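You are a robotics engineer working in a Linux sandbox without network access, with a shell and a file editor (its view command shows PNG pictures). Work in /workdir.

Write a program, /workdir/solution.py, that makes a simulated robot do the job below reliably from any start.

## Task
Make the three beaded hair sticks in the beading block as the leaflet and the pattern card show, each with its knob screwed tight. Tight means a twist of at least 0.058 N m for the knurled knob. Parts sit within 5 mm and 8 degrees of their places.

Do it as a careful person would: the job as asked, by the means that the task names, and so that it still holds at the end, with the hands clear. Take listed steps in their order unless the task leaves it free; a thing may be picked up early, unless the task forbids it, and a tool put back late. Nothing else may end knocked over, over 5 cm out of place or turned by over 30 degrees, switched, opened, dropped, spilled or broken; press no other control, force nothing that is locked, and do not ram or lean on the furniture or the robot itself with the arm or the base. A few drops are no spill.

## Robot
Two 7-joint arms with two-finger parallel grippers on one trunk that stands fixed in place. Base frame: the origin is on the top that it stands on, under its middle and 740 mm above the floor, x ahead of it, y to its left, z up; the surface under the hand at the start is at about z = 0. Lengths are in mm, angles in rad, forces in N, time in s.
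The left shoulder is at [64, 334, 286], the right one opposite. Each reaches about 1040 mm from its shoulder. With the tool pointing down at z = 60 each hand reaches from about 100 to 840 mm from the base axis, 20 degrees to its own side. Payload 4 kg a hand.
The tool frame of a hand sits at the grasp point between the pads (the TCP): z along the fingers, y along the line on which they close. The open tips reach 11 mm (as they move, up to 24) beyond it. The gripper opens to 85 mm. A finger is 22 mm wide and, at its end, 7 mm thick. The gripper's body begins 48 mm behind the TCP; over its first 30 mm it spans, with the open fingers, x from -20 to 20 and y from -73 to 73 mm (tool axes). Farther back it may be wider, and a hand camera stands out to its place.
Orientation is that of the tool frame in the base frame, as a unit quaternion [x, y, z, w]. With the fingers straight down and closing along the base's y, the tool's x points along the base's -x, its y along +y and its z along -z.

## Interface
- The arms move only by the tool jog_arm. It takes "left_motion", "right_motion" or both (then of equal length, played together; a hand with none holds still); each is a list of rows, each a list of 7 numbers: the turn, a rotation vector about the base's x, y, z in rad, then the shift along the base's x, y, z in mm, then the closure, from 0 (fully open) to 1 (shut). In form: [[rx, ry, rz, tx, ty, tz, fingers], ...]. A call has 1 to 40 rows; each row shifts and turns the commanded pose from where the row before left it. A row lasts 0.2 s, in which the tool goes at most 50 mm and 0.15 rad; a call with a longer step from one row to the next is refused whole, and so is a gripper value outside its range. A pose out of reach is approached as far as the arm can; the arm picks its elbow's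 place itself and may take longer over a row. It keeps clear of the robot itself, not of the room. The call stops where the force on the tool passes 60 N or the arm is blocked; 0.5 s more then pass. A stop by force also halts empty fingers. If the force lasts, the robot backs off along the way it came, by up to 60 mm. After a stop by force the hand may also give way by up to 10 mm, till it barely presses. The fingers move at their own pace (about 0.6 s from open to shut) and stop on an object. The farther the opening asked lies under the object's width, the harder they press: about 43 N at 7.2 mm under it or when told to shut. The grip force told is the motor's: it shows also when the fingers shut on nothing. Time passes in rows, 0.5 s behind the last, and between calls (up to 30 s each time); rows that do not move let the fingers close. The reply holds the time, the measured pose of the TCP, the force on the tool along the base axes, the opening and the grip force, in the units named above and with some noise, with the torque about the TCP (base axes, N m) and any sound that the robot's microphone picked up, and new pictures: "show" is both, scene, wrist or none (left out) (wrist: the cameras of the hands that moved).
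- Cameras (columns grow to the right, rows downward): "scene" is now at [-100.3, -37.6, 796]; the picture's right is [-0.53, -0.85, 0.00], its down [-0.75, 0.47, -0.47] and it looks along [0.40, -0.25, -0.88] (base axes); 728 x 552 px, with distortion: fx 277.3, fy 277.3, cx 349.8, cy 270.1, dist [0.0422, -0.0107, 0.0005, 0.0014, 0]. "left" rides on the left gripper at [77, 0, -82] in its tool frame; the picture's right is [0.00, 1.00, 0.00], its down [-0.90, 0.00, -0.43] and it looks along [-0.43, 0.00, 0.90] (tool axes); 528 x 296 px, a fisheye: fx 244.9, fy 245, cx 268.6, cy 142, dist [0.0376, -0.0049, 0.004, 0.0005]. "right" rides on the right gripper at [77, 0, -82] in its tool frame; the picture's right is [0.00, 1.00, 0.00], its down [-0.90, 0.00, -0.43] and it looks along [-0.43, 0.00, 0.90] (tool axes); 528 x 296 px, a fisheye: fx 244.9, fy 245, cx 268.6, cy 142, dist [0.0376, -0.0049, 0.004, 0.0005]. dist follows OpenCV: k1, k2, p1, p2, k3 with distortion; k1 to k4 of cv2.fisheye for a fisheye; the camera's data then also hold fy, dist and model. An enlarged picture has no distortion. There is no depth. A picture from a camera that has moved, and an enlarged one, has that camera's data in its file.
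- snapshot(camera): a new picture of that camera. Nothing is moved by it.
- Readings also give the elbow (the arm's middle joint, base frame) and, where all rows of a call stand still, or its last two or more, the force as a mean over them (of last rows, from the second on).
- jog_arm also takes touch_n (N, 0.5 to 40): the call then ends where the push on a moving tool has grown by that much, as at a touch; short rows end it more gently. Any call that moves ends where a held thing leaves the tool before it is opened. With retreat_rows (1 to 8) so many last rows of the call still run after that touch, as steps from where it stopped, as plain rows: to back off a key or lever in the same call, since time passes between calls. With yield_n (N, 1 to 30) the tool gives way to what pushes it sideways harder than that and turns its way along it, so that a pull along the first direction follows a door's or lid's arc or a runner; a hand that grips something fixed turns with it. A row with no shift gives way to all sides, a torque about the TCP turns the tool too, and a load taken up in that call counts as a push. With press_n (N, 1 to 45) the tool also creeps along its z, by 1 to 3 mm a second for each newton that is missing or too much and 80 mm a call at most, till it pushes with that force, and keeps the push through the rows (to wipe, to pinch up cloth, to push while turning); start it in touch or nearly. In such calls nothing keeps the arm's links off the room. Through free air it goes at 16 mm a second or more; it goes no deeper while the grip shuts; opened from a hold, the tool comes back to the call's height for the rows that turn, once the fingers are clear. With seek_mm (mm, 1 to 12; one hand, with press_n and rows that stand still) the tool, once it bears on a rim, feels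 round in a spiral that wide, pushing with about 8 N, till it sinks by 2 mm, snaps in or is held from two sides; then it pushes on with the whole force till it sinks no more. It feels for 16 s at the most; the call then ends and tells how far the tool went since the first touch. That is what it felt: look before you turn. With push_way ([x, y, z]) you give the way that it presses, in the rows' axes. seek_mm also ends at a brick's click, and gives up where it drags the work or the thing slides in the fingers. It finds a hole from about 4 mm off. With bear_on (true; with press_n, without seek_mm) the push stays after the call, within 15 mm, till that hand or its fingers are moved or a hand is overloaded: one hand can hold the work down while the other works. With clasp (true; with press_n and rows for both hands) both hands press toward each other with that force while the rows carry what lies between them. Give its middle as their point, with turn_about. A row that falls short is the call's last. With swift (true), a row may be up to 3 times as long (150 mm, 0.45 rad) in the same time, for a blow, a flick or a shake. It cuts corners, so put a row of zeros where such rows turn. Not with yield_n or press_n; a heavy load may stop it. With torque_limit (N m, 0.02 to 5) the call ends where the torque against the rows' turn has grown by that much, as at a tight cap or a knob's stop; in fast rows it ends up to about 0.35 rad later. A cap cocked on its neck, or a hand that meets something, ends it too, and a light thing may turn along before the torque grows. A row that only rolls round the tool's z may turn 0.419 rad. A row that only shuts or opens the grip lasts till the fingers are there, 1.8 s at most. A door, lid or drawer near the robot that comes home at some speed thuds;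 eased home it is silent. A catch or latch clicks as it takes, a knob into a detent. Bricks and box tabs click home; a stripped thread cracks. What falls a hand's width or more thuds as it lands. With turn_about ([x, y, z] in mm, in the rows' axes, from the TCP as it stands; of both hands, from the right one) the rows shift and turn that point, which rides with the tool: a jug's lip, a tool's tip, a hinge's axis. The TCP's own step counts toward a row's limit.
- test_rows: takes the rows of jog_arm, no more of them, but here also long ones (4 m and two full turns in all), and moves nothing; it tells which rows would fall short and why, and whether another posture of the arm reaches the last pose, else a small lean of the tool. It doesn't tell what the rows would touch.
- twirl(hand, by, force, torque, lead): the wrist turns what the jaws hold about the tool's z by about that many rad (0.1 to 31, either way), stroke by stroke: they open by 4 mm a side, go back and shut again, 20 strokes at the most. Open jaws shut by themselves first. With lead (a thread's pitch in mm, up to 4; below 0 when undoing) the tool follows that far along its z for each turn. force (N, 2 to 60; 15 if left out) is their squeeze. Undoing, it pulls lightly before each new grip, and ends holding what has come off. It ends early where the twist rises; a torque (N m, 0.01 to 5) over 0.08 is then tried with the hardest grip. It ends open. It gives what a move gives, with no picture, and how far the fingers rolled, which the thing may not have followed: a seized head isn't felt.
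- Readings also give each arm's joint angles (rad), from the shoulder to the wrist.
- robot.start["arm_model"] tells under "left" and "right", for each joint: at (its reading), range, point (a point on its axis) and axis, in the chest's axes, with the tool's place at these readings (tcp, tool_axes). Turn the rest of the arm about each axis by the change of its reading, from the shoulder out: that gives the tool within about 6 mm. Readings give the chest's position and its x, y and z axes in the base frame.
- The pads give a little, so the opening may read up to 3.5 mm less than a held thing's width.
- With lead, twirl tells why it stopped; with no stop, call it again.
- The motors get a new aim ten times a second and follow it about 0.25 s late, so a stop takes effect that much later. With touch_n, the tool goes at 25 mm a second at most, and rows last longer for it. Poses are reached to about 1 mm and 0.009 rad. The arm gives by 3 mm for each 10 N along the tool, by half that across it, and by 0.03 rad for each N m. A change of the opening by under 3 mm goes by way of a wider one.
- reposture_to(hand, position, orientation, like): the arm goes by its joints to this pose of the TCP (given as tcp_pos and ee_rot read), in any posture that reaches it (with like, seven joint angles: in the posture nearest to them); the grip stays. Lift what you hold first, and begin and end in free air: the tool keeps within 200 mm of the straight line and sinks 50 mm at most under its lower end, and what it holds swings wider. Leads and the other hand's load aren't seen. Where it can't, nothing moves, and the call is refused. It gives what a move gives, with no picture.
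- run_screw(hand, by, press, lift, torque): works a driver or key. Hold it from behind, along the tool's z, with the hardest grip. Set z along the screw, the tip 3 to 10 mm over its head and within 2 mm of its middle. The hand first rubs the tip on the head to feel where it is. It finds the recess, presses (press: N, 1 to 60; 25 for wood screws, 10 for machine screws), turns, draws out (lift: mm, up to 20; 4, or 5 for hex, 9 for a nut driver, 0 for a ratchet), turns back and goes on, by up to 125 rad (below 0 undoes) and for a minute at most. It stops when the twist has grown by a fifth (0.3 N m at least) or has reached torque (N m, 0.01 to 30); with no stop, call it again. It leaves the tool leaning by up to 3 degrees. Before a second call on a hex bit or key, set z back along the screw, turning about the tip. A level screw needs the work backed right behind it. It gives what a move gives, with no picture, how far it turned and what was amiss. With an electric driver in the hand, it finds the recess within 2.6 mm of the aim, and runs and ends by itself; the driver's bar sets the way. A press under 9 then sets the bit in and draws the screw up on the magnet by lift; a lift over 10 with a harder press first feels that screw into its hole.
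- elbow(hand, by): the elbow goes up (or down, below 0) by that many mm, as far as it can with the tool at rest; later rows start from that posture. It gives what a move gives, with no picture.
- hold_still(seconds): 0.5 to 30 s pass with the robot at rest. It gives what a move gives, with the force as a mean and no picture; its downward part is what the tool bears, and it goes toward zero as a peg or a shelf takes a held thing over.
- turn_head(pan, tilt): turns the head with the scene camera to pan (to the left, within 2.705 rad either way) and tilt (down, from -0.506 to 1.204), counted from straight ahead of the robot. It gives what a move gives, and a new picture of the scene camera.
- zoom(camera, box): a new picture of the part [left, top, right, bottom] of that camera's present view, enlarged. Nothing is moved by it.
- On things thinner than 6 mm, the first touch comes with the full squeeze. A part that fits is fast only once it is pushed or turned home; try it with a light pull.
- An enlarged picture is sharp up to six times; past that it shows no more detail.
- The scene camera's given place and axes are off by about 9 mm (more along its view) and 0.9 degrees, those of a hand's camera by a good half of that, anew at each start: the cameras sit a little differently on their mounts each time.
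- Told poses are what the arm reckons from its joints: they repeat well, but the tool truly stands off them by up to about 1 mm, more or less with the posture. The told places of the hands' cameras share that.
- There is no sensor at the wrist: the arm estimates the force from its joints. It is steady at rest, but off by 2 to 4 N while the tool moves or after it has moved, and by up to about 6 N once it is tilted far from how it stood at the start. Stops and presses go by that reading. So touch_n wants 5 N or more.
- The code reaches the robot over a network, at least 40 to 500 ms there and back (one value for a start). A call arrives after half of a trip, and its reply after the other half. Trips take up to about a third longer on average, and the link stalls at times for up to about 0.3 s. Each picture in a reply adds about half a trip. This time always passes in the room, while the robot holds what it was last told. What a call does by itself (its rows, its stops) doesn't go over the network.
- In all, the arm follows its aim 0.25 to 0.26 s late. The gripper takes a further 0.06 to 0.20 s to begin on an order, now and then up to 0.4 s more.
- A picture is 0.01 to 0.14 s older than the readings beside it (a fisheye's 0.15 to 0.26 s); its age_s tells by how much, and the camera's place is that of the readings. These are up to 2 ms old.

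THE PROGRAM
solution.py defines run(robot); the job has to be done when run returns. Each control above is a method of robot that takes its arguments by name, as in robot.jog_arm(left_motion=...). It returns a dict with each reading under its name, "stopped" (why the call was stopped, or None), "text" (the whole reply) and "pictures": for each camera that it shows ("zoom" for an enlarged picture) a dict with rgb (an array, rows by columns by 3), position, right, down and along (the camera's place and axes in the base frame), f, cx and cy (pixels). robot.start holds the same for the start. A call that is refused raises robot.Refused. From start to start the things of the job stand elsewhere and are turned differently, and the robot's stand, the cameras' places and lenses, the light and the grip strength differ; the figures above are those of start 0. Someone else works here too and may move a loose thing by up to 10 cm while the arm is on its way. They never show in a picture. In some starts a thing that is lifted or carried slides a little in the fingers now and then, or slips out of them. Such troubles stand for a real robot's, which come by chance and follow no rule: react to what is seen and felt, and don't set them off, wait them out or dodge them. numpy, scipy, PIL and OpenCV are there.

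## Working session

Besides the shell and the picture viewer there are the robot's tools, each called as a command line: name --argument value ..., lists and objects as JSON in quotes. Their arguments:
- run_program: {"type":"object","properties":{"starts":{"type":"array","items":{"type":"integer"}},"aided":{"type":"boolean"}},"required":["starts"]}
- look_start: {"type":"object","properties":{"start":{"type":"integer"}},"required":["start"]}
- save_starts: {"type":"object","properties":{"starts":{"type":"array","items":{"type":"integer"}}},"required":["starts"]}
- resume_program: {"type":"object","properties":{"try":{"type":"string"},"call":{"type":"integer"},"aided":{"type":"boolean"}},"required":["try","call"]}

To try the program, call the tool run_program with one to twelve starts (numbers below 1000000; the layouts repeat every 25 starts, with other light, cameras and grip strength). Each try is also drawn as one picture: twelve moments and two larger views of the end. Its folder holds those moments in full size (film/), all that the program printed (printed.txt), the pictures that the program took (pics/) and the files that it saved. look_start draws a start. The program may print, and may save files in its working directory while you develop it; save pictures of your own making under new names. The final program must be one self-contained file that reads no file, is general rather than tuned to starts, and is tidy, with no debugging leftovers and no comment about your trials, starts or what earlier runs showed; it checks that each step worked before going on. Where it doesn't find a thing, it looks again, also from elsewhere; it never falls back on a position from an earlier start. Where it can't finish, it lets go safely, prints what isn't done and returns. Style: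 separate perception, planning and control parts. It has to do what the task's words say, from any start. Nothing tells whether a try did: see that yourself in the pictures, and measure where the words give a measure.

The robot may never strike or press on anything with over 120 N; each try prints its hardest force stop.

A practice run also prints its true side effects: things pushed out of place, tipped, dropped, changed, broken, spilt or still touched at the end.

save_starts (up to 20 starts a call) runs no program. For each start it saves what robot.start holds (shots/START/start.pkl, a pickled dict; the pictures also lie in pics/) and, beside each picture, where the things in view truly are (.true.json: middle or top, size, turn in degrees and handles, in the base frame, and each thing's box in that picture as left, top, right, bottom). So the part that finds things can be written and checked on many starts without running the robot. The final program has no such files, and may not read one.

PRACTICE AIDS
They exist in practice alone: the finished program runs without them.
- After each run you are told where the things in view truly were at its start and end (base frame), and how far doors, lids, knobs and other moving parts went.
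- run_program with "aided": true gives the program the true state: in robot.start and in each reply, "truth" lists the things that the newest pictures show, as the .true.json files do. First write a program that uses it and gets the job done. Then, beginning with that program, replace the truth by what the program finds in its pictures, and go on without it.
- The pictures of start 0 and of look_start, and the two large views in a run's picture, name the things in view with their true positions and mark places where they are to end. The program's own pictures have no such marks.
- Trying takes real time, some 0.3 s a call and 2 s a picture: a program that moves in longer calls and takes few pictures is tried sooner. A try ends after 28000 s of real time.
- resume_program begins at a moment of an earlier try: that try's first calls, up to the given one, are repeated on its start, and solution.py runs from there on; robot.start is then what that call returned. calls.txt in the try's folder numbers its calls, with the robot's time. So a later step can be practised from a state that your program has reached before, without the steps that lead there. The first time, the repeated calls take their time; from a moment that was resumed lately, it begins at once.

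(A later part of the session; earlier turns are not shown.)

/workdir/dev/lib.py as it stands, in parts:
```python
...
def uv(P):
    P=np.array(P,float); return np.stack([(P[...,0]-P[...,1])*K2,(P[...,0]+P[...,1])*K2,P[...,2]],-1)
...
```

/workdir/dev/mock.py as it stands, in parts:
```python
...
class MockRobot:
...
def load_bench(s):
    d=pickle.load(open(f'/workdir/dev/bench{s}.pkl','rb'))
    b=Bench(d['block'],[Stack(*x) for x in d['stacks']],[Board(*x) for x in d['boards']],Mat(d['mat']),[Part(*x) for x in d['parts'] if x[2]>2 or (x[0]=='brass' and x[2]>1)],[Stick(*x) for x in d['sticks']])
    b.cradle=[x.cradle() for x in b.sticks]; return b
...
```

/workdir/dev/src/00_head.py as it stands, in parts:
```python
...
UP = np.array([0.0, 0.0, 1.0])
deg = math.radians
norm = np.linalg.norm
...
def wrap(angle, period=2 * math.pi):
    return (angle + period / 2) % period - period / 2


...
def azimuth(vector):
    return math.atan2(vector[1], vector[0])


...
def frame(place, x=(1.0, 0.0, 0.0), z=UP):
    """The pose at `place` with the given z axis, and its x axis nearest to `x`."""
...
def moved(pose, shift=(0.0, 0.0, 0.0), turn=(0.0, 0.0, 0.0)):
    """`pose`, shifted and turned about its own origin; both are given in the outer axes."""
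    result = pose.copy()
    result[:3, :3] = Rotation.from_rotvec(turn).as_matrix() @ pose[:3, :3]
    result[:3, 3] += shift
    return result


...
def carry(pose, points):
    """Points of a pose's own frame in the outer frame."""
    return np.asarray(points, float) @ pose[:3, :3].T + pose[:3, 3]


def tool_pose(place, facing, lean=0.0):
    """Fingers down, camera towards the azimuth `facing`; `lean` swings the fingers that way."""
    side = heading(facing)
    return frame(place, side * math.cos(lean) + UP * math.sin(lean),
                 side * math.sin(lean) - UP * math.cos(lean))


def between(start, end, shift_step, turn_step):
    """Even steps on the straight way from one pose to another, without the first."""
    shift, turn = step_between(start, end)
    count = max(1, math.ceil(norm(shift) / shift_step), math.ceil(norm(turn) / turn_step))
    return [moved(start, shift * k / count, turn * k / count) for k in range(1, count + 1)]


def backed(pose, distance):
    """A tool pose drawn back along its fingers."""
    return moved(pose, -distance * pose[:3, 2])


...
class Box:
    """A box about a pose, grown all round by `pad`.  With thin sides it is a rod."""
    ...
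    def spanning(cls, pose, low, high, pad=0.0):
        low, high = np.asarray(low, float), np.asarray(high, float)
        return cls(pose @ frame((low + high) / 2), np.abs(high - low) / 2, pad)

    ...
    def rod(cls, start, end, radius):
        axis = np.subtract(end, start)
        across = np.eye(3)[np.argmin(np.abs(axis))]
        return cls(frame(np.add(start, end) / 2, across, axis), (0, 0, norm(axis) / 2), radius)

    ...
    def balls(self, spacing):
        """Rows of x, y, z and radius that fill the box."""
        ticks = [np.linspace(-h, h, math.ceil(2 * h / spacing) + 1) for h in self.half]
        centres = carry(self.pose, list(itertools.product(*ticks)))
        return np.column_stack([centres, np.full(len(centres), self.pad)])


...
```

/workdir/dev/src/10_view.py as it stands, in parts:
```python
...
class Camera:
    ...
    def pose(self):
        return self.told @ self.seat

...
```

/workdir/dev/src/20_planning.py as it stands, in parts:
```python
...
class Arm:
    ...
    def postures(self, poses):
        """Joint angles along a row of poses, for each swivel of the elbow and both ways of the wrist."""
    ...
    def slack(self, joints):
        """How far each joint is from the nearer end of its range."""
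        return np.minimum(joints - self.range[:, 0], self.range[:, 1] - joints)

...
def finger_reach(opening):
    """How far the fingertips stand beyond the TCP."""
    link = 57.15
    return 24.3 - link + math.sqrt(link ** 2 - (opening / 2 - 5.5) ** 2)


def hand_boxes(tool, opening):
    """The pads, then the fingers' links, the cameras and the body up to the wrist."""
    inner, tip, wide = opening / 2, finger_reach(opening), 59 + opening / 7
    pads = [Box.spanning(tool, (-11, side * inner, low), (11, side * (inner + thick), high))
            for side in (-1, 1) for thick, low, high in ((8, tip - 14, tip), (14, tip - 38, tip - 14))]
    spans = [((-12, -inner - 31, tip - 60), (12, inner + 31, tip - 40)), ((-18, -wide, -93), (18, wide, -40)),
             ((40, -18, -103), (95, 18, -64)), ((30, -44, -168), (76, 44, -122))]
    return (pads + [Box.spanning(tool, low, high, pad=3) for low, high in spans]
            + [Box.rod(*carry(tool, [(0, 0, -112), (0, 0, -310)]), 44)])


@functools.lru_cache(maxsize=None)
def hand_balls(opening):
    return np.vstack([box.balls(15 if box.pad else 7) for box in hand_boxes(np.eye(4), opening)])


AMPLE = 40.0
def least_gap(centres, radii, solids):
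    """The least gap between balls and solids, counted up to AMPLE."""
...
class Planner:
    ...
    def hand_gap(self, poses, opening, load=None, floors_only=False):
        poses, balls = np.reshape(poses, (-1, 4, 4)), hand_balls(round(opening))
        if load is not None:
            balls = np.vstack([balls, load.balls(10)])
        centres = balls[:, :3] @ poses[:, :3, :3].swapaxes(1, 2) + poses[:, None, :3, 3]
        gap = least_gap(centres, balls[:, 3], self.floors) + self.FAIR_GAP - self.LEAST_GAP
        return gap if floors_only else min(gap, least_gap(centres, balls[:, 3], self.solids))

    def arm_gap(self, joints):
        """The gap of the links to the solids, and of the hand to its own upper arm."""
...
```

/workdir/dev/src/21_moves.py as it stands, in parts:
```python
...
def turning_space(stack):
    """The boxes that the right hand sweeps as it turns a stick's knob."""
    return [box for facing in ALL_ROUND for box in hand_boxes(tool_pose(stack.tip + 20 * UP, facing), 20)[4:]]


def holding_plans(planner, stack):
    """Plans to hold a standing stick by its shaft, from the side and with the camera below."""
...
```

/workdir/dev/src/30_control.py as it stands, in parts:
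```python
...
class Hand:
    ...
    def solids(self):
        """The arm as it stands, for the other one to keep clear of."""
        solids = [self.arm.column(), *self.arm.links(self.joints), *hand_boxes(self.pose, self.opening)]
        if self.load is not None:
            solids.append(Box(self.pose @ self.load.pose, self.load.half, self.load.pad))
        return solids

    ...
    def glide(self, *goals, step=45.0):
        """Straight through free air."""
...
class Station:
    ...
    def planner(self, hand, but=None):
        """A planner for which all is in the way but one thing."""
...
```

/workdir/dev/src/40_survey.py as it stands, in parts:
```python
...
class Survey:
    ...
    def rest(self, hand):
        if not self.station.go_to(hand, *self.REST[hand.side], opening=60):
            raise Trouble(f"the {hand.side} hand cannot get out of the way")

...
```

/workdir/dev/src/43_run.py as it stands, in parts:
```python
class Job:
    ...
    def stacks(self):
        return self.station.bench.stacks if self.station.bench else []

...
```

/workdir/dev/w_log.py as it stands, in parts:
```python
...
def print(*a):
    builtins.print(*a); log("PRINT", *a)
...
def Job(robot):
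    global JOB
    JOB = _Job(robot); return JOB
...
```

```bash
cd /workdir; cat dev/mock.py dev/w_log.py
```

```text
exec(open('/workdir/dev/lib.py').read())
import types, traceback
time.sleep=lambda s:None
class Refused(Exception): pass
class MockRobot:
    Refused=Refused
    def __init__(s):
        s.start=dict(START0); s.arm={k:Arm(START0,k) for k in('left','right')}; s.fine={k:Arm(START0,k) for k in('left','right')}
        for a in s.fine.values(): a.SWIVELS=np.arange(-1.5,1.5,.02)[:,None]
        s.q={k:np.array(START0['arm_model'][k]['at']) for k in s.arm}; s.pose={k:s.arm[k].place(s.q[k])[2][0] for k in s.arm}; s.open={k:85. for k in s.arm}; s.t=0; s.notes=[]
        s.start.update(s.reply()); s.start['pictures']={k:pic(f'/workdir/start0/pics/000_{k}') for k in s.arm}
        for k in s.arm:
            c=s.pose[k]@frame((77,0,-82),(0,1,0),(-.43,0,.9)); s.start['pictures'][k].update(position=c[:3,3],right=c[:3,0],along=c[:3,2])
    def reply(s):
        r={'stopped':None,'t':s.t}
        for k in s.arm: r.update({k+'_ee_rot':Rotation.from_matrix(s.pose[k][:3,:3]).as_quat(),k+'_tcp_pos':s.pose[k][:3,3].copy(),k+'_joint angles':s.q[k].copy(),k+'_opening':s.open[k]})
        return r
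    def follow(s,k,rows):
        p,q,P=s.pose[k],s.q[k],[]
        for r in rows:
            g=moved(p,r[3:6],r[:3]); P+=between(p,g,40,.3); p=g
        a=s.fine[k]; J=a.postures(np.array(P)); ok=True
        for i in range(len(P)):
            c=J[:,i]; d=np.sum((c-q)**2,1)+1e3*(a.slack(c).min(1)<0); q2=c[np.argmin(d)]; ok&=d.min()<4; q=q2
        return p,q,ok
    def jog_arm(s,left_motion=None,right_motion=None,**o):
        k='left' if left_motion else 'right'; rows=np.array(left_motion or right_motion); assert len(rows)<=40
        assert norm(rows[:,3:6],axis=1).max()<=50 and (norm(rows[:,:3],axis=1).max()<=.15 or np.abs(rows[:,:2]).max()<1e-6)
        s.pose[k],s.q[k],ok=s.follow(k,rows); s.open[k]=85*(1-rows[-1,6]) if rows[-1,6]<1 else s.width[k]; s.t+=.2*len(rows)+.8
        if not ok: s.notes.append('jog limit '+k)
        return s.reply()
    def test_rows(s,left_motion=None,right_motion=None):
        return {'text':'ok' if s.follow('left' if left_motion else 'right',np.array(left_motion or right_motion))[2] else 'short'}
    def reposture_to(s,hand,position,orientation,like):
        s.t+=1.5+3*np.abs(np.array(like)-s.q[hand]).max(); s.q[hand]=np.array(like); p=np.eye(4); p[:3,:3]=Rotation.from_quat(orientation).as_matrix(); p[:3,3]=position; s.pose[hand]=p; return s.reply()
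    def hold_still(s,seconds): return s.reply()
    def twirl(s,**k): s.open['right']=21; return {**s.reply(),'stopped':'twist'}
    width={'left':12,'right':14}
def load_bench(s):
    d=pickle.load(open(f'/workdir/dev/bench{s}.pkl','rb'))
    b=Bench(d['block'],[Stack(*x) for x in d['stacks']],[Board(*x) for x in d['boards']],Mat(d['mat']),[Part(*x) for x in d['parts'] if x[2]>2 or (x[0]=='brass' and x[2]>1)],[Stick(*x) for x in d['sticks']])
    b.cradle=[x.cradle() for x in b.sticks]; return b
TRUE={}
def true_fit(part,mat):
    if part not in TRUE:
        z=MAT_HEIGHT*(mat.inside(part.place)>0); sh=part.shape; rng=np.random.default_rng(int(part.place[0]*10))
        lying=rng.random()<LYING and part.votes<100
        TRUE[part]=Fit(sh,frame(at_height(part.place,z+sh.width/2),UP,heading(rng.random()*6.28)) if lying else frame(at_height(part.place,z+sh.height/2),heading(rng.random()*6.28)),1,1)
    return TRUE[part]
LYING=0
def measure_part(part,views,mat): return part.colour,true_fit(part,mat)
def measure_stick(st,views): return frame(W(191.5,min((-32,-80,-128),key=lambda v:abs(v-uv(st.pose[:3,3])[1])),20),UP,W(1,0,0))
def measure_held(shape,e,tool,view): return Fit(shape,e,1,1)
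def measure_held_stick(e,tool,views): return Fit(STICK,e,1,1)
def measure_tip(view,hole,bare): return at_height(hole,tip_height(hole))+(3,-3,0)
Hand._picture=lambda s,*a,**k: types.SimpleNamespace(told=s.pose@s.mount,eye=(s.pose@s.mount)[:3,3])
Hand.enlarge=lambda s,*a: s._picture()
Hand.look=lambda s: s._picture()
Survey.note_parts_around=lambda *a:None
Threading.is_on_top=lambda *a:True
def _grip(s,least,most): s.robot.width[s.side]=most; s.jog([[0,0,0,0,0,0,1]]); return True
Hand.grip=_grip
_reach=Station.reach; TRACE=[]
def reach(s,hand,plans,stage=0,but=None):
    t=time.time(); t0=s.robot.t; who=sys._getframe(1).f_code.co_name
    try: p=_reach(s,hand,plans,stage,but)
    except Blocked: TRACE.append(f'{who}:BLOCKED[{time.time()-t:.1f}]'); raise
    e=p.way[-1] if who!='insert' else p.way[2]; pl=s.planner(hand,but)
    lean=math.degrees(math.atan2(e[2,0],-e[2,2])); face=math.degrees(wrap(azimuth(e[:3,0]*math.cos(deg(lean))+e[:3,2]*math.sin(deg(lean)))-azimuth(s.bench.block[:3,0])))
    TRACE.append(f'{who}:f{face:.0f} l{lean:.0f} c{p.cost:.0f} g{pl.hand_gap(e,p.opening):.0f} z{e[2,3]:.0f} {s.robot.t-t0:.0f}s'+(f' [cpu{time.time()-t:.1f}]' if time.time()-t>1.5 else ''))
    return p
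Station.reach=reach
_persist=persist
def persist(station,step,tries):
    TRACE.clear(); name=getattr(step,'func',step).__name__; st=getattr(step,'args',[None])[0]; t0=station.robot.t; tag=''
    if name in('add_bead','add_knob'):
        c=st.wanted[st.beads] if name=='add_bead' else 'brass'; p=max([p for p in station.bench.parts if p.colour==c],key=lambda p:p.votes); tag=f'{c}@{uv(p.place)[:2].round().astype(int).tolist()}'
    try: return _persist(station,step,tries)
    finally:
        if VERBOSE or any('BLOCKED' in x for x in TRACE) or station.robot.notes: print(f'  {name} {st and round(uv(st.hole)[0])} {tag} {station.robot.t-t0:.0f}s |',' | '.join(TRACE),set(station.robot.notes) or '')
        station.robot.notes.clear()
VERBOSE=True
def simulate(b):
    robot=MockRobot(); job=Job(robot); job.station.bench=b
    def run():
        for h in(job.station.left,job.station.right): h.glide(moved(h.aim,40*UP)); job.survey.rest(h)
        list(job.survey.visit(job.station.left,Survey.HOLE_STATIONS['left'][-1:]))
    job.survey.run=run
    try: job.build()
    except Trouble as e: print('GAVE UP',e)
    job.clear_away(); return job
if __name__=='__main__':
    VERBOSE=sys.argv[1]=='v'
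    for s in map(int,sys.argv[2:]):
        t=time.time(); print('== layout',s); job=simulate(load_bench(s)); print('   sim',round(job.station.robot.t),'cpu',round(time.time()-t))


# ---------------- DEV WRAPPER ----------------
import pickle, traceback, sys, builtins
np.set_printoptions(precision=1, suppress=True, linewidth=200)
_LOG = []
def log(*a):
    with open("log.txt", "a") as f:
        builtins.print(*a, file=f)
def print(*a):
    builtins.print(*a); log("PRINT", *a)
def _uv(P):
    P = np.array(P, float); return np.round([(P[0] - P[1]) * .5 ** .5, (P[0] + P[1]) * .5 ** .5, P[2]], 1)
class Proxy:
    def __init__(self, robot):
        self._r, self.start, self.Refused, self.n, self.cpu, self.truth, self.t = robot, robot.start, robot.Refused, 0, time.process_time(), None, 0
    def __getattr__(self, name):
        f = getattr(self._r, name)
        def call(**k):
            think = time.process_time() - self.cpu
            fr = sys._getframe(1); chain = []
            while fr and len(chain) < 9:
                if fr.f_code.co_name not in ("call", "<genexpr>", "<listcomp>", "<module>", "jog", "_picture", "enlarge", "_enter", "swing", "can_go"): chain.append(fr.f_code.co_name)
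                fr = fr.f_back
            chain = "<".join(chain[:chain.index("persist")] if "persist" in chain else chain)
            side = k.get("hand") or k.get("camera") or ("left" if "left_motion" in k else "right")
            brief = {a: (len(b) if a.endswith("motion") else b) for a, b in k.items() if a not in ("position", "orientation", "like", "hand", "camera")}
            try:
                r = f(**k)
            except self.Refused as e:
                log("   REFUSED", name, side, chain, _uv(k["position"]) if "position" in k else "", np.round(k.get("like", []), 2).tolist(), e); self.cpu = time.process_time(); raise
            self.n += 1; self.t = r.get("t", self.t)
            if r.get("truth"): self.truth = r["truth"]
            s = f"{self.n:4d} t={self.t:6.1f} cpu={think:4.1f} {name[:5]} {side[0]} {list(brief.values())}"
            if f"{side}_tcp_pos" in r and name != "test_rows":
                s += f" {_uv(r[side + '_tcp_pos'])} o={r[side + '_opening']} F={np.array(r[side + '_ft_force'])}"
                if name == "reposture_to": s += f" q={np.round(r[side + '_joint angles'], 2).tolist()} dq={np.abs(np.array(r[side + '_joint angles']) - k['like']).max():.2f}"
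            if name == "test_rows" and "short" in r["text"]: s += " " + r["text"][:200]
            if r.get("stopped"): s += " STOP " + r["stopped"][:60]
            for line in r["text"].split("\n"):
                if "sound" in line.lower() or "rolled" in line: s += " | " + line[:100]
            log(s, chain); self.cpu = time.process_time()
            return r
        return call
def state_of(job):
    st = job.station; b = st.bench
    def part(p): return (p.colour, p.place.tolist(), p.votes)
    return dict(block=b.block.tolist(), stacks=[(s.hole.tolist(), s.wanted, s.standing, s.beads, s.capped, s.tight) for s in b.stacks],
                boards=[(x.pose.tolist(), int(x.width)) for x in b.boards],
                mat=b.mat and b.mat.pose.tolist(),
                parts=[part(p) for p in b.parts], sticks=[(s.pose.tolist(), s.seen_from.tolist()) for s in b.sticks],
                cradle=[(c.pose.tolist(), c.half.tolist(), c.pad) for c in b.cradle],
                seats=[st.left.seat.tolist(), st.right.seat.tolist()], joints=[st.left.joints.tolist(), st.right.joints.tolist()],
                openings=[st.left.opening, st.right.opening], call=st.robot.n)
def bench_of(d):
    A = np.array
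    return Bench(A(d["block"]), [Stack(A(s[0]), tuple(s[1]), *s[2:]) for s in d["stacks"]], [Board(A(x[0]), x[1]) for x in d["boards"]],
                 Mat(A(d["mat"])) if d["mat"] and len(d["mat"]) == 4 else None, [Part(c, A(p), v) for c, p, v in d["parts"]],
                 [Stick(A(p), A(e)) for p, e in d["sticks"]], [Box(A(p), h, pad) for p, h, pad in d["cradle"]])
def save_state(job):
    import json
    if job.station.bench is not None:
        with open("states.jsonl", "a") as f: f.write(json.dumps(state_of(job)) + "\n")
def traced(name, show):
    f = globals()[name]
    def g(*a, **k):
        r = f(*a, **k)
        try: log("      *", name, show(r, *a, **k))
        except Exception as e: log("      *", name, "??", e)
        return r
    globals()[name] = g
def _fit(f): return f"q={f.quality:.2f} at={_uv(f.place)} axis={np.round(f.pose[:3, 2], 2).tolist()}"
def _held(f): return f"q={f.quality:.2f} at={f.place} axis={np.round(f.pose[:3, 2], 3).tolist()}"
traced("measure_part", lambda r, p, *a: (p.colour, _uv(p.place), r and (r[0], _fit(r[1]))))
traced("measure_held", lambda r, s, e, *a: (e[:3, 3], _held(r)))
traced("measure_held_stick", lambda r, e, *a: (e[:3, 3], np.round(e[:3, 2], 3).tolist(), _held(r)))
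traced("measure_tip", lambda r, v, h, b: None if r is None else (_uv(r), _uv(r - h)))
traced("measure_stick", lambda r, s, *a: (_uv(s.pose[:3, 3]), None if r is None else (_uv(r[:3, 3]), np.round(r[:3, 2], 3).tolist())))
traced("is_shown", lambda r, f, c, v: (r, c, round(float(sweep(f.shape, f.pose, v, 1).quality), 2), colour_at(v, f.place, 6), _uv(f.place)))
traced("calibrate", lambda r, v, h, d: (len(v), None if r is None else [_uv(x).tolist() for x in carry(r, HOLES)], v and v[0].seat[:3, 3]))
_persist = persist
def persist(station, step, tries):
    log("==== STEP", getattr(step, "func", step).__name__, [_uv(a.hole) for a in getattr(step, "args", [])], "t", station.robot.t)
    r = _persist(station, step, tries)
    save_state(JOB)
    return r
_Job = Job
def Job(robot):
    global JOB
    JOB = _Job(robot); return JOB
_run = run
def guarded(f, robot):
    try: f(Proxy(robot))
    except Exception:
        log(traceback.format_exc()); builtins.print(traceback.format_exc()[-700:])
def run(robot): guarded(_run, robot)
```

```bash
cd /workdir; cat dev/lib.py | head -60; cat > dev/t_hold.py <<'E'
exec(open('/workdir/dev/mock.py').read().split("if __name__")[0])
for s in map(int,sys.argv[1:]):
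    b=load_bench(s); robot=MockRobot(); job=Job(robot); st=job.station; st.bench=b
    for k in b.stacks: k.standing=True; k.beads=4
    b.sticks=[]; b.parts=[]
    for h in(st.left,st.right): h.glide(moved(h.aim,40*UP)); job.survey.rest(h)
    print('layout',s,[ (np.round(uv(x.pose[:3,3])).tolist(),x.width, round(math.degrees(wrap(azimuth(x.pose[:3,0])-azimuth(b.block[:3,0]))))) for x in b.boards])
    for k in b.stacks:
        pl=st.planner(st.left,k); pl.solids=pl.solids[:-len(st.right.solids())]+turning_space(k)
        t=time.time(); P=list(holding_plans(pl,k)); out=[]
        for p in P[:5]:
            e=p.way[-1]; lean=math.degrees(math.atan2(e[2,0],-e[2,2])); face=math.degrees(wrap(azimuth(e[:3,0]*math.cos(deg(lean))+e[:3,2]*math.sin(deg(lean)))-azimuth(b.block[:3,0])))
            out.append(f'f{face:.0f} l{lean:.0f} c{p.cost:.0f} g{pl.hand_gap(p.way,22):.0f}')
        print('  ',round(uv(k.hole)[0]),len(P),out,round(time.time()-t,1))
E
python dev/t_hold.py 0 1 2 3 4 5 6 7 8 9 10 11
```

```text
import glob, json, pickle, os, time, sys
src=''.join(open(f).read() for f in sorted(glob.glob('/workdir/dev/src/*.py')))
exec(compile(src,'sol','exec'))
np.set_printoptions(precision=2,suppress=True,linewidth=200)
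K2=.5**.5
def W(u,v,z): return np.array([(u+v)*K2,(v-u)*K2,z])
def uv(P):
    P=np.array(P,float); return np.stack([(P[...,0]-P[...,1])*K2,(P[...,0]+P[...,1])*K2,P[...,2]],-1)
def pic(f):
    f=f[:-4] if f.endswith('.png') else f
    d=json.load(open(f+'.json')); d['rgb']=cv2.imread(f+'.png')[...,::-1].copy(); return d
def view(f,seat=None):
    v=View(pic(f),np.eye(4) if seat is None else seat); v.name=f.split('/')[-1]; return v
SEAT0=moved(np.eye(4),(-1.7,-2.33,3.49),np.array([-.26,-.46,-.32])/100)
def img(v): return np.clip(v.rgb[...,::-1]*255,0,255).astype(np.uint8).copy()
def draw(im,v,fit,col=(0,0,255),s=1):
    m,sp,w=fit.shape.edges(fit.pose,v.eye)
    for a,b in zip(v.project(m-sp/2),v.project(m+sp/2)):
        cv2.line(im,tuple((((a+.5)*s-.5)*16).astype(int)),tuple((((b+.5)*s-.5)*16).astype(int)),col,1,cv2.LINE_AA,4)
    return im
def crop(im,v,P,mm=16,out=300):
    c=v.project(P); h=mm*v.scale(np.array(P,float)); k=out/(2*h)
    return cv2.warpAffine(im,np.array([[k,0,out/2-k*c[0]],[0,k,out/2-k*c[1]]]),(out,out),flags=cv2.INTER_CUBIC)
def show(v,fits,P=None,mm=16,out=300,text=''):
    P=fits[0].place if P is None else P
    o=crop(img(v),v,P,mm,out); c=v.project(P); k=out/(2*mm*v.scale(np.array(P,float)))
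    for fit,col in zip(fits,[(0,0,255),(255,0,0),(0,200,0)]):
        m,sp,w=fit.shape.edges(fit.pose,v.eye)
        for a,b in zip(v.project(m-sp/3),v.project(m+sp/3)):
            cv2.line(o,tuple((((a-c)*k+out/2)*16).astype(int)),tuple((((b-c)*k+out/2)*16).astype(int)),col,1,cv2.LINE_AA,4)
    cv2.putText(o,text,(3,13),0,.42,(0,0,0),3); cv2.putText(o,text,(3,13),0,.42,(255,255,255),1)
    return o
def sheet(ims,cols=6,f='/workdir/dev/m.png'):
    H=max(i.shape[0] for i in ims); Wd=max(i.shape[1] for i in ims)
    ims=[np.pad(i,((0,H-i.shape[0]),(0,Wd-i.shape[1]),(0,0))) for i in ims]; ims+=[ims[0]*0]*(-len(ims)%cols)
    cv2.imwrite(f,np.vstack([np.hstack(ims[k:k+cols]) for k in range(0,len(ims),cols)]))
def to8(rgb): return np.clip(rgb[...,::-1]*255,0,255).astype(np.uint8).copy()
def truths(s):
    out={}
    for f in glob.glob(f'/workdir/shots/{s}/pics/*.true.json'):
        for t in json.load(open(f))['things']: out[tuple(t['centre'])]=t
    return list(out.values())
def data(s):
    F=sorted(glob.glob(f'/workdir/runs/019_start{s}/pics/*.png')); c=pickle.load(open(f'/workdir/dev/cal{s}.pkl','rb')); seat=c['seat']
    return [view(f,seat['s' if i in(2,3) else 'l' if i==0 or i>=26 else 'r']) for i,f in enumerate(F)],c['hr']
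_w=open('/workdir/dev/w_log.py').read(); exec(_w[_w.index('def bench_of'):_w.index('def save_state')])
def states(run): return [json.loads(l) for l in open(f'/workdir/runs/{run}/states.jsonl')]
def survey_views(run):
    seats={'left':np.eye(4),'right':np.eye(4)}; out=[]; side='right'
    for f in sorted(glob.glob(f'/workdir/runs/{run}/pics/*.png'))[3:]:
        k=f[:-4].split('_')[-1]; side=side if k=='zoom' else k
        out.append(view(f,seats[side])); out[-1].side=side
    R=[v for v in out if v.side=='right']; L=[v for v in out if v.side=='left']
    wide=[v for v in R[:15] if v.fisheye]; b=calibrate(wide+R[15:20],find_block(wide[-1],W(430,-40,0),170),20)
    if L: calibrate(L[:5],b,.7)
    return dict(board=R[:3],table=R[3:15],calr=R[15:20],stick=L[:1],call=L[1:5],seats=seats,block=b)
exec(open('/workdir/dev/start0.py').read())
SURVEYS={**{s:f'021_start{s}' for s in range(4)},**{s:f'022_start{s}' for s in range(4,12)}}
layout 0 [([26.0, 109.0, 0.0], 420, 1), ([586.0, 105.0, -0.0], 260, 19)]
   356 88 ['f97 l-45 c2 g10', 'f105 l-45 c2 g10', 'f105 l-48 c2 g11', 'f90 l-45 c2 g7', 'f112 l-48 c2 g11'] 7.0
   431 2 ['f90 l-45 c2 g7', 'f90 l-48 c3 g9'] 5.1
   506 2 ['f90 l-45 c3 g7', 'f90 l-48 c8 g3'] 4.5
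layout 1 [([583.0, 71.0, -0.0], 260, 4), ([53.0, 110.0, 0.0], 420, -3)]
   355 82 ['f105 l-45 c2 g8', 'f113 l-45 c2 g10', 'f90 l-45 c2 g7', 'f120 l-48 c2 g10', 'f120 l-45 c3 g10'] 7.0
   430 1 ['f90 l-45 c5 g4'] 5.1
   505 1 ['f90 l-45 c4 g5'] 4.3
layout 2 [([558.0, 140.0, 0.0], 260, -8), ([68.0, 88.0, 0.0], 420, 0)]
   354 75 ['f120 l-45 c3 g10', 'f127 l-48 c3 g10', 'f127 l-45 c3 g10', 'f135 l-48 c3 g10', 'f135 l-45 c3 g10'] 6.5
   429 1 ['f90 l-45 c10 g2'] 5.0
   504 0 [] 4.3
layout 3 [([67.0, 117.0, 0.0], 420, -3), ([560.0, 117.0, 0.0], 260, -7)]
   354 86 ['f97 l-45 c2 g10', 'f105 l-45 c2 g10', 'f90 l-45 c2 g7', 'f112 l-45 c2 g10', 'f120 l-48 c2 g10'] 6.7
   429 1 ['f90 l-45 c3 g7'] 5.1
   504 1 ['f90 l-45 c3 g7'] 4.1
layout 4 [([62.0, 72.0, 0.0], 420, 7), ([572.0, 103.0, -0.0], 260, 15)]
   355 83 ['f97 l-45 c2 g10', 'f105 l-45 c2 g10', 'f90 l-45 c2 g7', 'f112 l-45 c2 g10', 'f120 l-48 c2 g10'] 6.5
   430 2 ['f90 l-48 c2 g9', 'f90 l-45 c2 g7'] 5.0
   505 2 ['f90 l-45 c3 g7', 'f90 l-48 c8 g4'] 4.3
layout 5 [([587.0, 92.0, 0.0], 260, 18), ([36.0, 188.0, 0.0], 420, -10)]
   354 96 ['f90 l-48 c2 g9', 'f97 l-48 c2 g11', 'f97 l-45 c2 g10', 'f105 l-48 c2 g11', 'f105 l-45 c2 g10'] 6.8
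   429 2 ['f90 l-45 c2 g7', 'f90 l-48 c2 g9'] 5.0
   504 1 ['f90 l-45 c5 g4'] 4.2
layout 6 [([477.0, 188.0, 0.0], 260, -21), ([-26.0, 57.0, 0.0], 420, 6)]
   354 73 ['f97 l-45 c2 g8', 'f90 l-45 c2 g7', 'f112 l-45 c2 g7', 'f120 l-45 c3 g10', 'f105 l-45 c3 g6'] 6.6
   429 4 ['f90 l-45 c2 g7', 'f90 l-48 c6 g3', 'f82 l-51 c7 g2', 'f82 l-54 c8 g4'] 5.1
   504 6 ['f90 l-48 c2 g9', 'f90 l-45 c3 g7', 'f90 l-51 c3 g11', 'f90 l-54 c7 g11', 'f97 l-51 c7 g2'] 4.4
layout 7 [([574.0, 116.0, -0.0], 260, 0), ([60.0, 147.0, 0.0], 420, -3)]
   355 97 ['f90 l-48 c2 g9', 'f98 l-48 c2 g11', 'f98 l-45 c2 g10', 'f105 l-48 c2 g11', 'f105 l-45 c2 g10'] 6.8
   430 3 ['f90 l-48 c2 g9', 'f90 l-45 c2 g7', 'f98 l-51 c11 g2'] 5.1
   505 2 ['f90 l-48 c2 g9', 'f90 l-45 c3 g7'] 4.3
layout 8 [([81.0, 144.0, 0.0], 420, -1), ([544.0, 133.0, -0.0], 260, 5)]
   356 95 ['f90 l-48 c2 g9', 'f98 l-48 c2 g11', 'f98 l-45 c2 g10', 'f105 l-48 c2 g11', 'f105 l-45 c2 g10'] 6.7
   431 5 ['f90 l-48 c2 g9', 'f90 l-45 c2 g7', 'f90 l-51 c6 g9', 'f98 l-51 c10 g2', 'f83 l-51 c10 g2'] 5.0
   506 4 ['f90 l-48 c2 g9', 'f90 l-45 c3 g7', 'f90 l-51 c6 g8', 'f98 l-51 c10 g2'] 4.3
layout 9 [([455.0, 181.0, 0.0], 260, -19), ([-24.0, 54.0, -0.0], 420, 0)]
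   355 62 ['f-143 l-48 c3 g10', 'f-150 l-48 c3 g10', 'f157 l-48 c3 g10', 'f165 l-45 c3 g10', 'f142 l-48 c3 g10'] 6.6
   430 0 [] 4.9
   505 2 ['f90 l-45 c3 g7', 'f90 l-48 c5 g9'] 4.4
layout 10 [([506.0, 166.0, 0.0], 260, 6), ([26.0, 143.0, 0.0], 420, -1)]
   355 97 ['f90 l-48 c2 g9', 'f97 l-48 c2 g11', 'f97 l-45 c2 g10', 'f105 l-48 c2 g11', 'f105 l-45 c2 g10'] 6.7
   430 5 ['f90 l-48 c2 g9', 'f90 l-45 c2 g7', 'f90 l-51 c5 g11', 'f82 l-51 c8 g2', 'f97 l-51 c9 g2'] 5.0
   505 5 ['f90 l-48 c2 g9', 'f90 l-51 c2 g11', 'f90 l-45 c3 g7', 'f90 l-54 c7 g10', 'f97 l-51 c9 g2'] 4.3
layout 11 [([559.0, 115.0, 0.0], 260, 9), ([89.0, 113.0, -0.0], 420, 10)]
   356 98 ['f90 l-48 c2 g9', 'f98 l-48 c2 g10', 'f98 l-45 c2 g10', 'f105 l-48 c2 g10', 'f90 l-51 c2 g11'] 6.8
   431 9 ['f90 l-48 c2 g9', 'f90 l-51 c2 g11', 'f90 l-45 c2 g7', 'f90 l-54 c3 g11', 'f83 l-54 c5 g4'] 5.1
   506 5 ['f90 l-48 c2 g9', 'f90 l-45 c3 g7', 'f98 l-54 c5 g4', 'f98 l-51 c7 g2', 'f98 l-57 c8 g6'] 4.3
```

```bash
cd /workdir; python - <<'E'
import re
p='dev/src/20_planning.py'; s=open(p).read()
old=s[s.index('def hand_boxes'):s.index('@functools.lru_cache(maxsize=None)\ndef hand_balls')]
new='''def hand_boxes(tool, opening):
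    """The pads, then the fingers' links, the cameras and the body up to the wrist."""
    inner, tip = opening / 2, finger_reach(opening)
    pads = [Box.spanning(tool, (-11, side * inner, low), (11, side * (inner + thick), high))
            for side in (-1, 1) for thick, low, high in ((8, tip - 14, tip), (14, tip - 38, tip - 14))]
    knuckle, joint = np.array([0, 56 + opening / 12, -63 - 0.28 * opening]), np.array([0, inner + 26, tip - 51])
    links = [Box(tool @ frame(side * (knuckle + joint) / 2, z=side * (joint - knuckle)),
                 (12, 4, norm(joint - knuckle) / 2), pad=3) for side in np.array([(1, -1, 1), (1, 1, 1)])]
    spans = [((-12, -inner - 31, tip - 60), (12, inner + 31, tip - 40)), ((-18, -42, -93), (18, 42, -40)),
             ((-12, -knuckle[1] - 4, -93), (12, knuckle[1] + 4, knuckle[2])),
             ((40, -18, -103), (95, 18, -64)), ((30, -44, -168), (76, 44, -122))]
    return (pads + links + [Box.spanning(tool, low, high, pad=3) for low, high in spans]
            + [Box.rod(*carry(tool, [(0, 0, -112), (0, 0, -310)]), 44)])


'''
open(p,'w').write(s.replace(old,new))
E
cat > dev/t_hand.py <<'E'
exec(open('/workdir/dev/lib.py').read())
import sys
run,idx=sys.argv[1],sys.argv[2]
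print(len(hand_balls(22)))
E
python dev/t_hand.py a b; ls runs/015_start0/pics | tail -30; python dev/t_hold.py 0 1 2 9
```

```text
863
194_zoom.json
194_zoom.png
201_zoom.json
201_zoom.png
207_zoom.json
207_zoom.png
210_zoom.json
210_zoom.png
213_zoom.json
213_zoom.png
216_zoom.json
216_zoom.png
219_zoom.json
219_zoom.png
221_zoom.json
221_zoom.png
layout 0 [([26.0, 109.0, 0.0], 420, 1), ([586.0, 105.0, -0.0], 260, 19)]
   356 92 ['f90 l-45 c2 g10', 'f97 l-45 c2 g10', 'f82 l-45 c2 g10', 'f105 l-45 c2 g10', 'f75 l-48 c2 g7'] 10.7
   431 10 ['f97 l-45 c2 g10', 'f90 l-45 c2 g10', 'f82 l-48 c2 g11', 'f105 l-48 c2 g7', 'f82 l-45 c2 g10'] 8.5
   506 6 ['f97 l-48 c2 g11', 'f105 l-48 c2 g7', 'f97 l-45 c2 g10', 'f90 l-45 c3 g10', 'f105 l-45 c3 g6'] 7.5
layout 1 [([583.0, 71.0, -0.0], 260, 4), ([53.0, 110.0, 0.0], 420, -3)]
   355 84 ['f105 l-45 c2 g8', 'f90 l-45 c2 g8', 'f83 l-45 c2 g7', 'f113 l-45 c2 g10', 'f120 l-48 c2 g10'] 10.9
   430 5 ['f105 l-45 c4 g4', 'f90 l-45 c5 g4', 'f83 l-45 c5 g4', 'f98 l-45 c6 g3', 'f75 l-45 c6 g3'] 8.7
   505 3 ['f105 l-45 c4 g5', 'f98 l-45 c4 g5', 'f90 l-45 c4 g5'] 7.3
layout 2 [([558.0, 140.0, 0.0], 260, -8), ([68.0, 88.0, 0.0], 420, 0)]
   354 75 ['f120 l-45 c3 g10', 'f127 l-48 c3 g10', 'f127 l-45 c3 g10', 'f135 l-48 c3 g10', 'f135 l-45 c3 g10'] 11.1
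   429 1 ['f90 l-45 c10 g2'] 8.4
   504 1 ['f97 l-45 c8 g2'] 7.4
layout 9 [([455.0, 181.0, 0.0], 260, -19), ([-24.0, 54.0, -0.0], 420, 0)]
   355 62 ['f-143 l-48 c3 g10', 'f-150 l-48 c3 g10', 'f157 l-48 c3 g10', 'f165 l-45 c3 g10', 'f142 l-48 c3 g10'] 11.2
   430 3 ['f75 l-45 c3 g6', 'f75 l-48 c5 g7', 'f82 l-45 c6 g4'] 9.3
   505 4 ['f97 l-45 c2 g10', 'f90 l-45 c3 g10', 'f90 l-48 c5 g10', 'f97 l-48 c5 g10'] 7.6
```

```bash
cd /workdir; sed -n '/^class Board/,/^def /p' dev/src/11_bench.py | head -50; cat > dev/t_hold2.py <<'E'
exec(open('/workdir/dev/mock.py').read().split("if __name__")[0])
def why(pl,way,opening,names):
    poses=[way[0]]
    for a,c in zip(way,way[1:]): poses+=between(a,c,25,.2)
    poses=np.array(poses); balls=hand_balls(round(opening)); C=balls[:,:3]@poses[:,:3,:3].swapaxes(1,2)+poses[:,None,:3,3]
    g=[least_gap(C,balls[:,3],[s]) for s in pl.solids]; k=int(np.argmin(g))
    rows=pl.arm.postures(poses); slack=pl.arm.slack(rows).min(1)
    us=np.nonzero((slack.min(1)>.025)&(slack[:,3]>.2*(rows[:,:,3].min(1)<1)))[0]
    ag=max([pl.arm_gap(rows[j]) for j in us],default=-99)
    return f'{g[k]:4.0f}{names(pl.solids[k])}{ag:4.0f}'
if __name__=='__main__':
  for s in map(int,sys.argv[1:]):
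    b=load_bench(s); robot=MockRobot(); job=Job(robot); st=job.station; st.bench=b
    for k in b.stacks: k.standing=True; k.beads=4
    b.sticks=[]; b.parts=[]
    for h in(st.left,st.right): h.glide(moved(h.aim,40*UP)); job.survey.rest(h)
    for k in b.stacks[1:]:
        pl=st.planner(st.left,k); T=turning_space(k); pl.solids=pl.solids[:-len(st.right.solids())]+T
        names=lambda x:'T' if x in T else 'B' if x.half.max()>120 and x.half.max()<300 else 'S' if x.pad in(8,15) else 'W' if x.half.max()>400 else 'o'
        print('layout',s,round(uv(k.hole)[0]))
        for lean in(-39,-42,-45,-48,-54,-60):
            row=[]
            for f in range(60,136,15):
                grip=backed(tool_pose(k.hole+30*UP,deg(f)+azimuth(b.block[:3,0]),deg(lean)),8)
                row.append(why(pl,[backed(grip,20),grip],22,names))
            print(lean,' |'.join(row))
E
python dev/t_hold2.py 2 1 9
```

```text
class Board:
    """A printed board that leans back: x runs along its foot, y up its face, z out of it."""
    pose: np.ndarray
    width: int

    def box(self):
        return Box.spanning(self.pose, (0, 0, -120), (self.width, BOARD_LENGTH, 0), pad=6)


def print_cloud(views):
layout 2 429
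-39  -14S -99 | -10T  40 | -10T  40 | -10T  40 | -14S  40 | -17S  40
-42  -13S -99 |   0T  38 |   0T  33 |   0T  39 | -13S  40 | -17S  40
-45  -10S -99 |   6S  21 |  10o  15 |   6S  21 | -10S  40 | -16S  40
-48   -9S -99 |   3B   4 |  -2B  -2 |   4B   4 |  -9S  25 | -15S  40
-54   -6S -99 | -28B -28 | -38B -37 | -29B -29 |  -6S  -5 | -16S  33
-60  -11B -99 | -41B -47 | -63B -63 | -60B -60 | -34B -34 | -14S   6
layout 2 504
-39  -10T -99 | -10T -99 | -10T  38 | -10T  40 | -14S  40 | -17S  40
-42    0T -99 |   0T -99 |   0T  34 |   0T  38 | -13S  40 | -17S  40
-45   10o -99 |  10o -99 |  10o  17 |   6S  21 | -10S  40 | -16S  40
-48   10o -99 |  10o -99 |  -0B  -0 |   4B   4 |  -9S  25 | -15S  40
-54   11o -99 |  11o -99 | -31B -31 | -30B -30 |  -6S  -6 | -16S  32
-60    1B -99 | -16B -99 | -36B -51 | -61B -61 | -35B -35 | -14S   6
layout 1 430
-39  -14S -99 | -10T  40 | -10T  40 | -10T  40 | -14S  40 | -17S  40
-42  -13S -99 |   0T  40 |   0T  36 |   0T  40 | -13S  40 | -17S  40
-45  -10S -99 |   6S  23 |  10o  18 |   6S  26 | -10S  40 | -16S  40
-48   -9S -99 |   6B   6 |   0B   0 |   7S   9 |  -9S  33 | -15S  40
-54  -19B -99 | -21B -21 | -35B -34 | -23B -23 |  -6S   3 | -16S  40
-60  -49B -99 | -30B -45 | -65B -66 | -54B -54 | -26B -26 | -14S  17
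layout 1 505
-39  -10T -99 | -10T -99 | -10T  40 | -10T  40 | -14S  40 | -17S  40
-42    0T -99 |   0T -99 |   0T  37 |   0T  40 | -13S  40 | -17S  40
-45   10o -99 |  10o -99 |  10o  21 |   6S  23 | -10S  40 | -16S  40
-48    4B -99 |  -7B -99 |   4B   4 |   6B   6 |  -9S  30 | -15S  40
-54  -16B -99 | -41B -99 | -22B -23 | -27B -27 |  -6S  -0 | -16S  40
-60  -45B -99 | -59B -99 | -26B -51 | -58B -57 | -29B -29 | -14S  14
layout 9 430
-39  -14S -99 | -10T  36 | -10T  34 | -10T  31 | -14S  40 | -17S  40
-42  -13S -99 |   0T  32 |  -1B  19 |  -3B  15 | -13S  31 | -17S  40
-45  -10S -99 |   6S  23 | -10B   5 |  -8B  -1 | -10S  16 | -16S  40
-48   -9S -99 |   7S  12 | -19B  -6 | -18B -18 | -15B  -1 | -15S  32
-54   -6S -99 |  10S  -6 | -19B -24 | -49B -49 | -33B -33 | -16S   4
-60   -4S -99 |   8B -16 | -19B -37 | -74B -70 | -63B -62 | -25B -23
layout 9 505
-39  -10T -99 | -10T -99 | -10T  24 | -10T  40 | -14S  40 | -17S  40
-42    0T -99 |   0T -99 |   0T  25 |   0T  31 | -13S  32 | -17S  40
-45   10o -99 |  10o -99 |  10o  20 |   6S  18 | -10S  16 | -16S  40
-48   10o -99 |  10o -99 |  10o  12 |   7S   3 |  -9S  -0 | -15S  32
-54   11o -99 |  11o -99 |  11o  -1 |  -9B -26 | -33B -33 | -16S   4
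-60   -8B -99 | -12B -99 |   0B -13 | -16B -39 | -62B -62 | -22B -22
```

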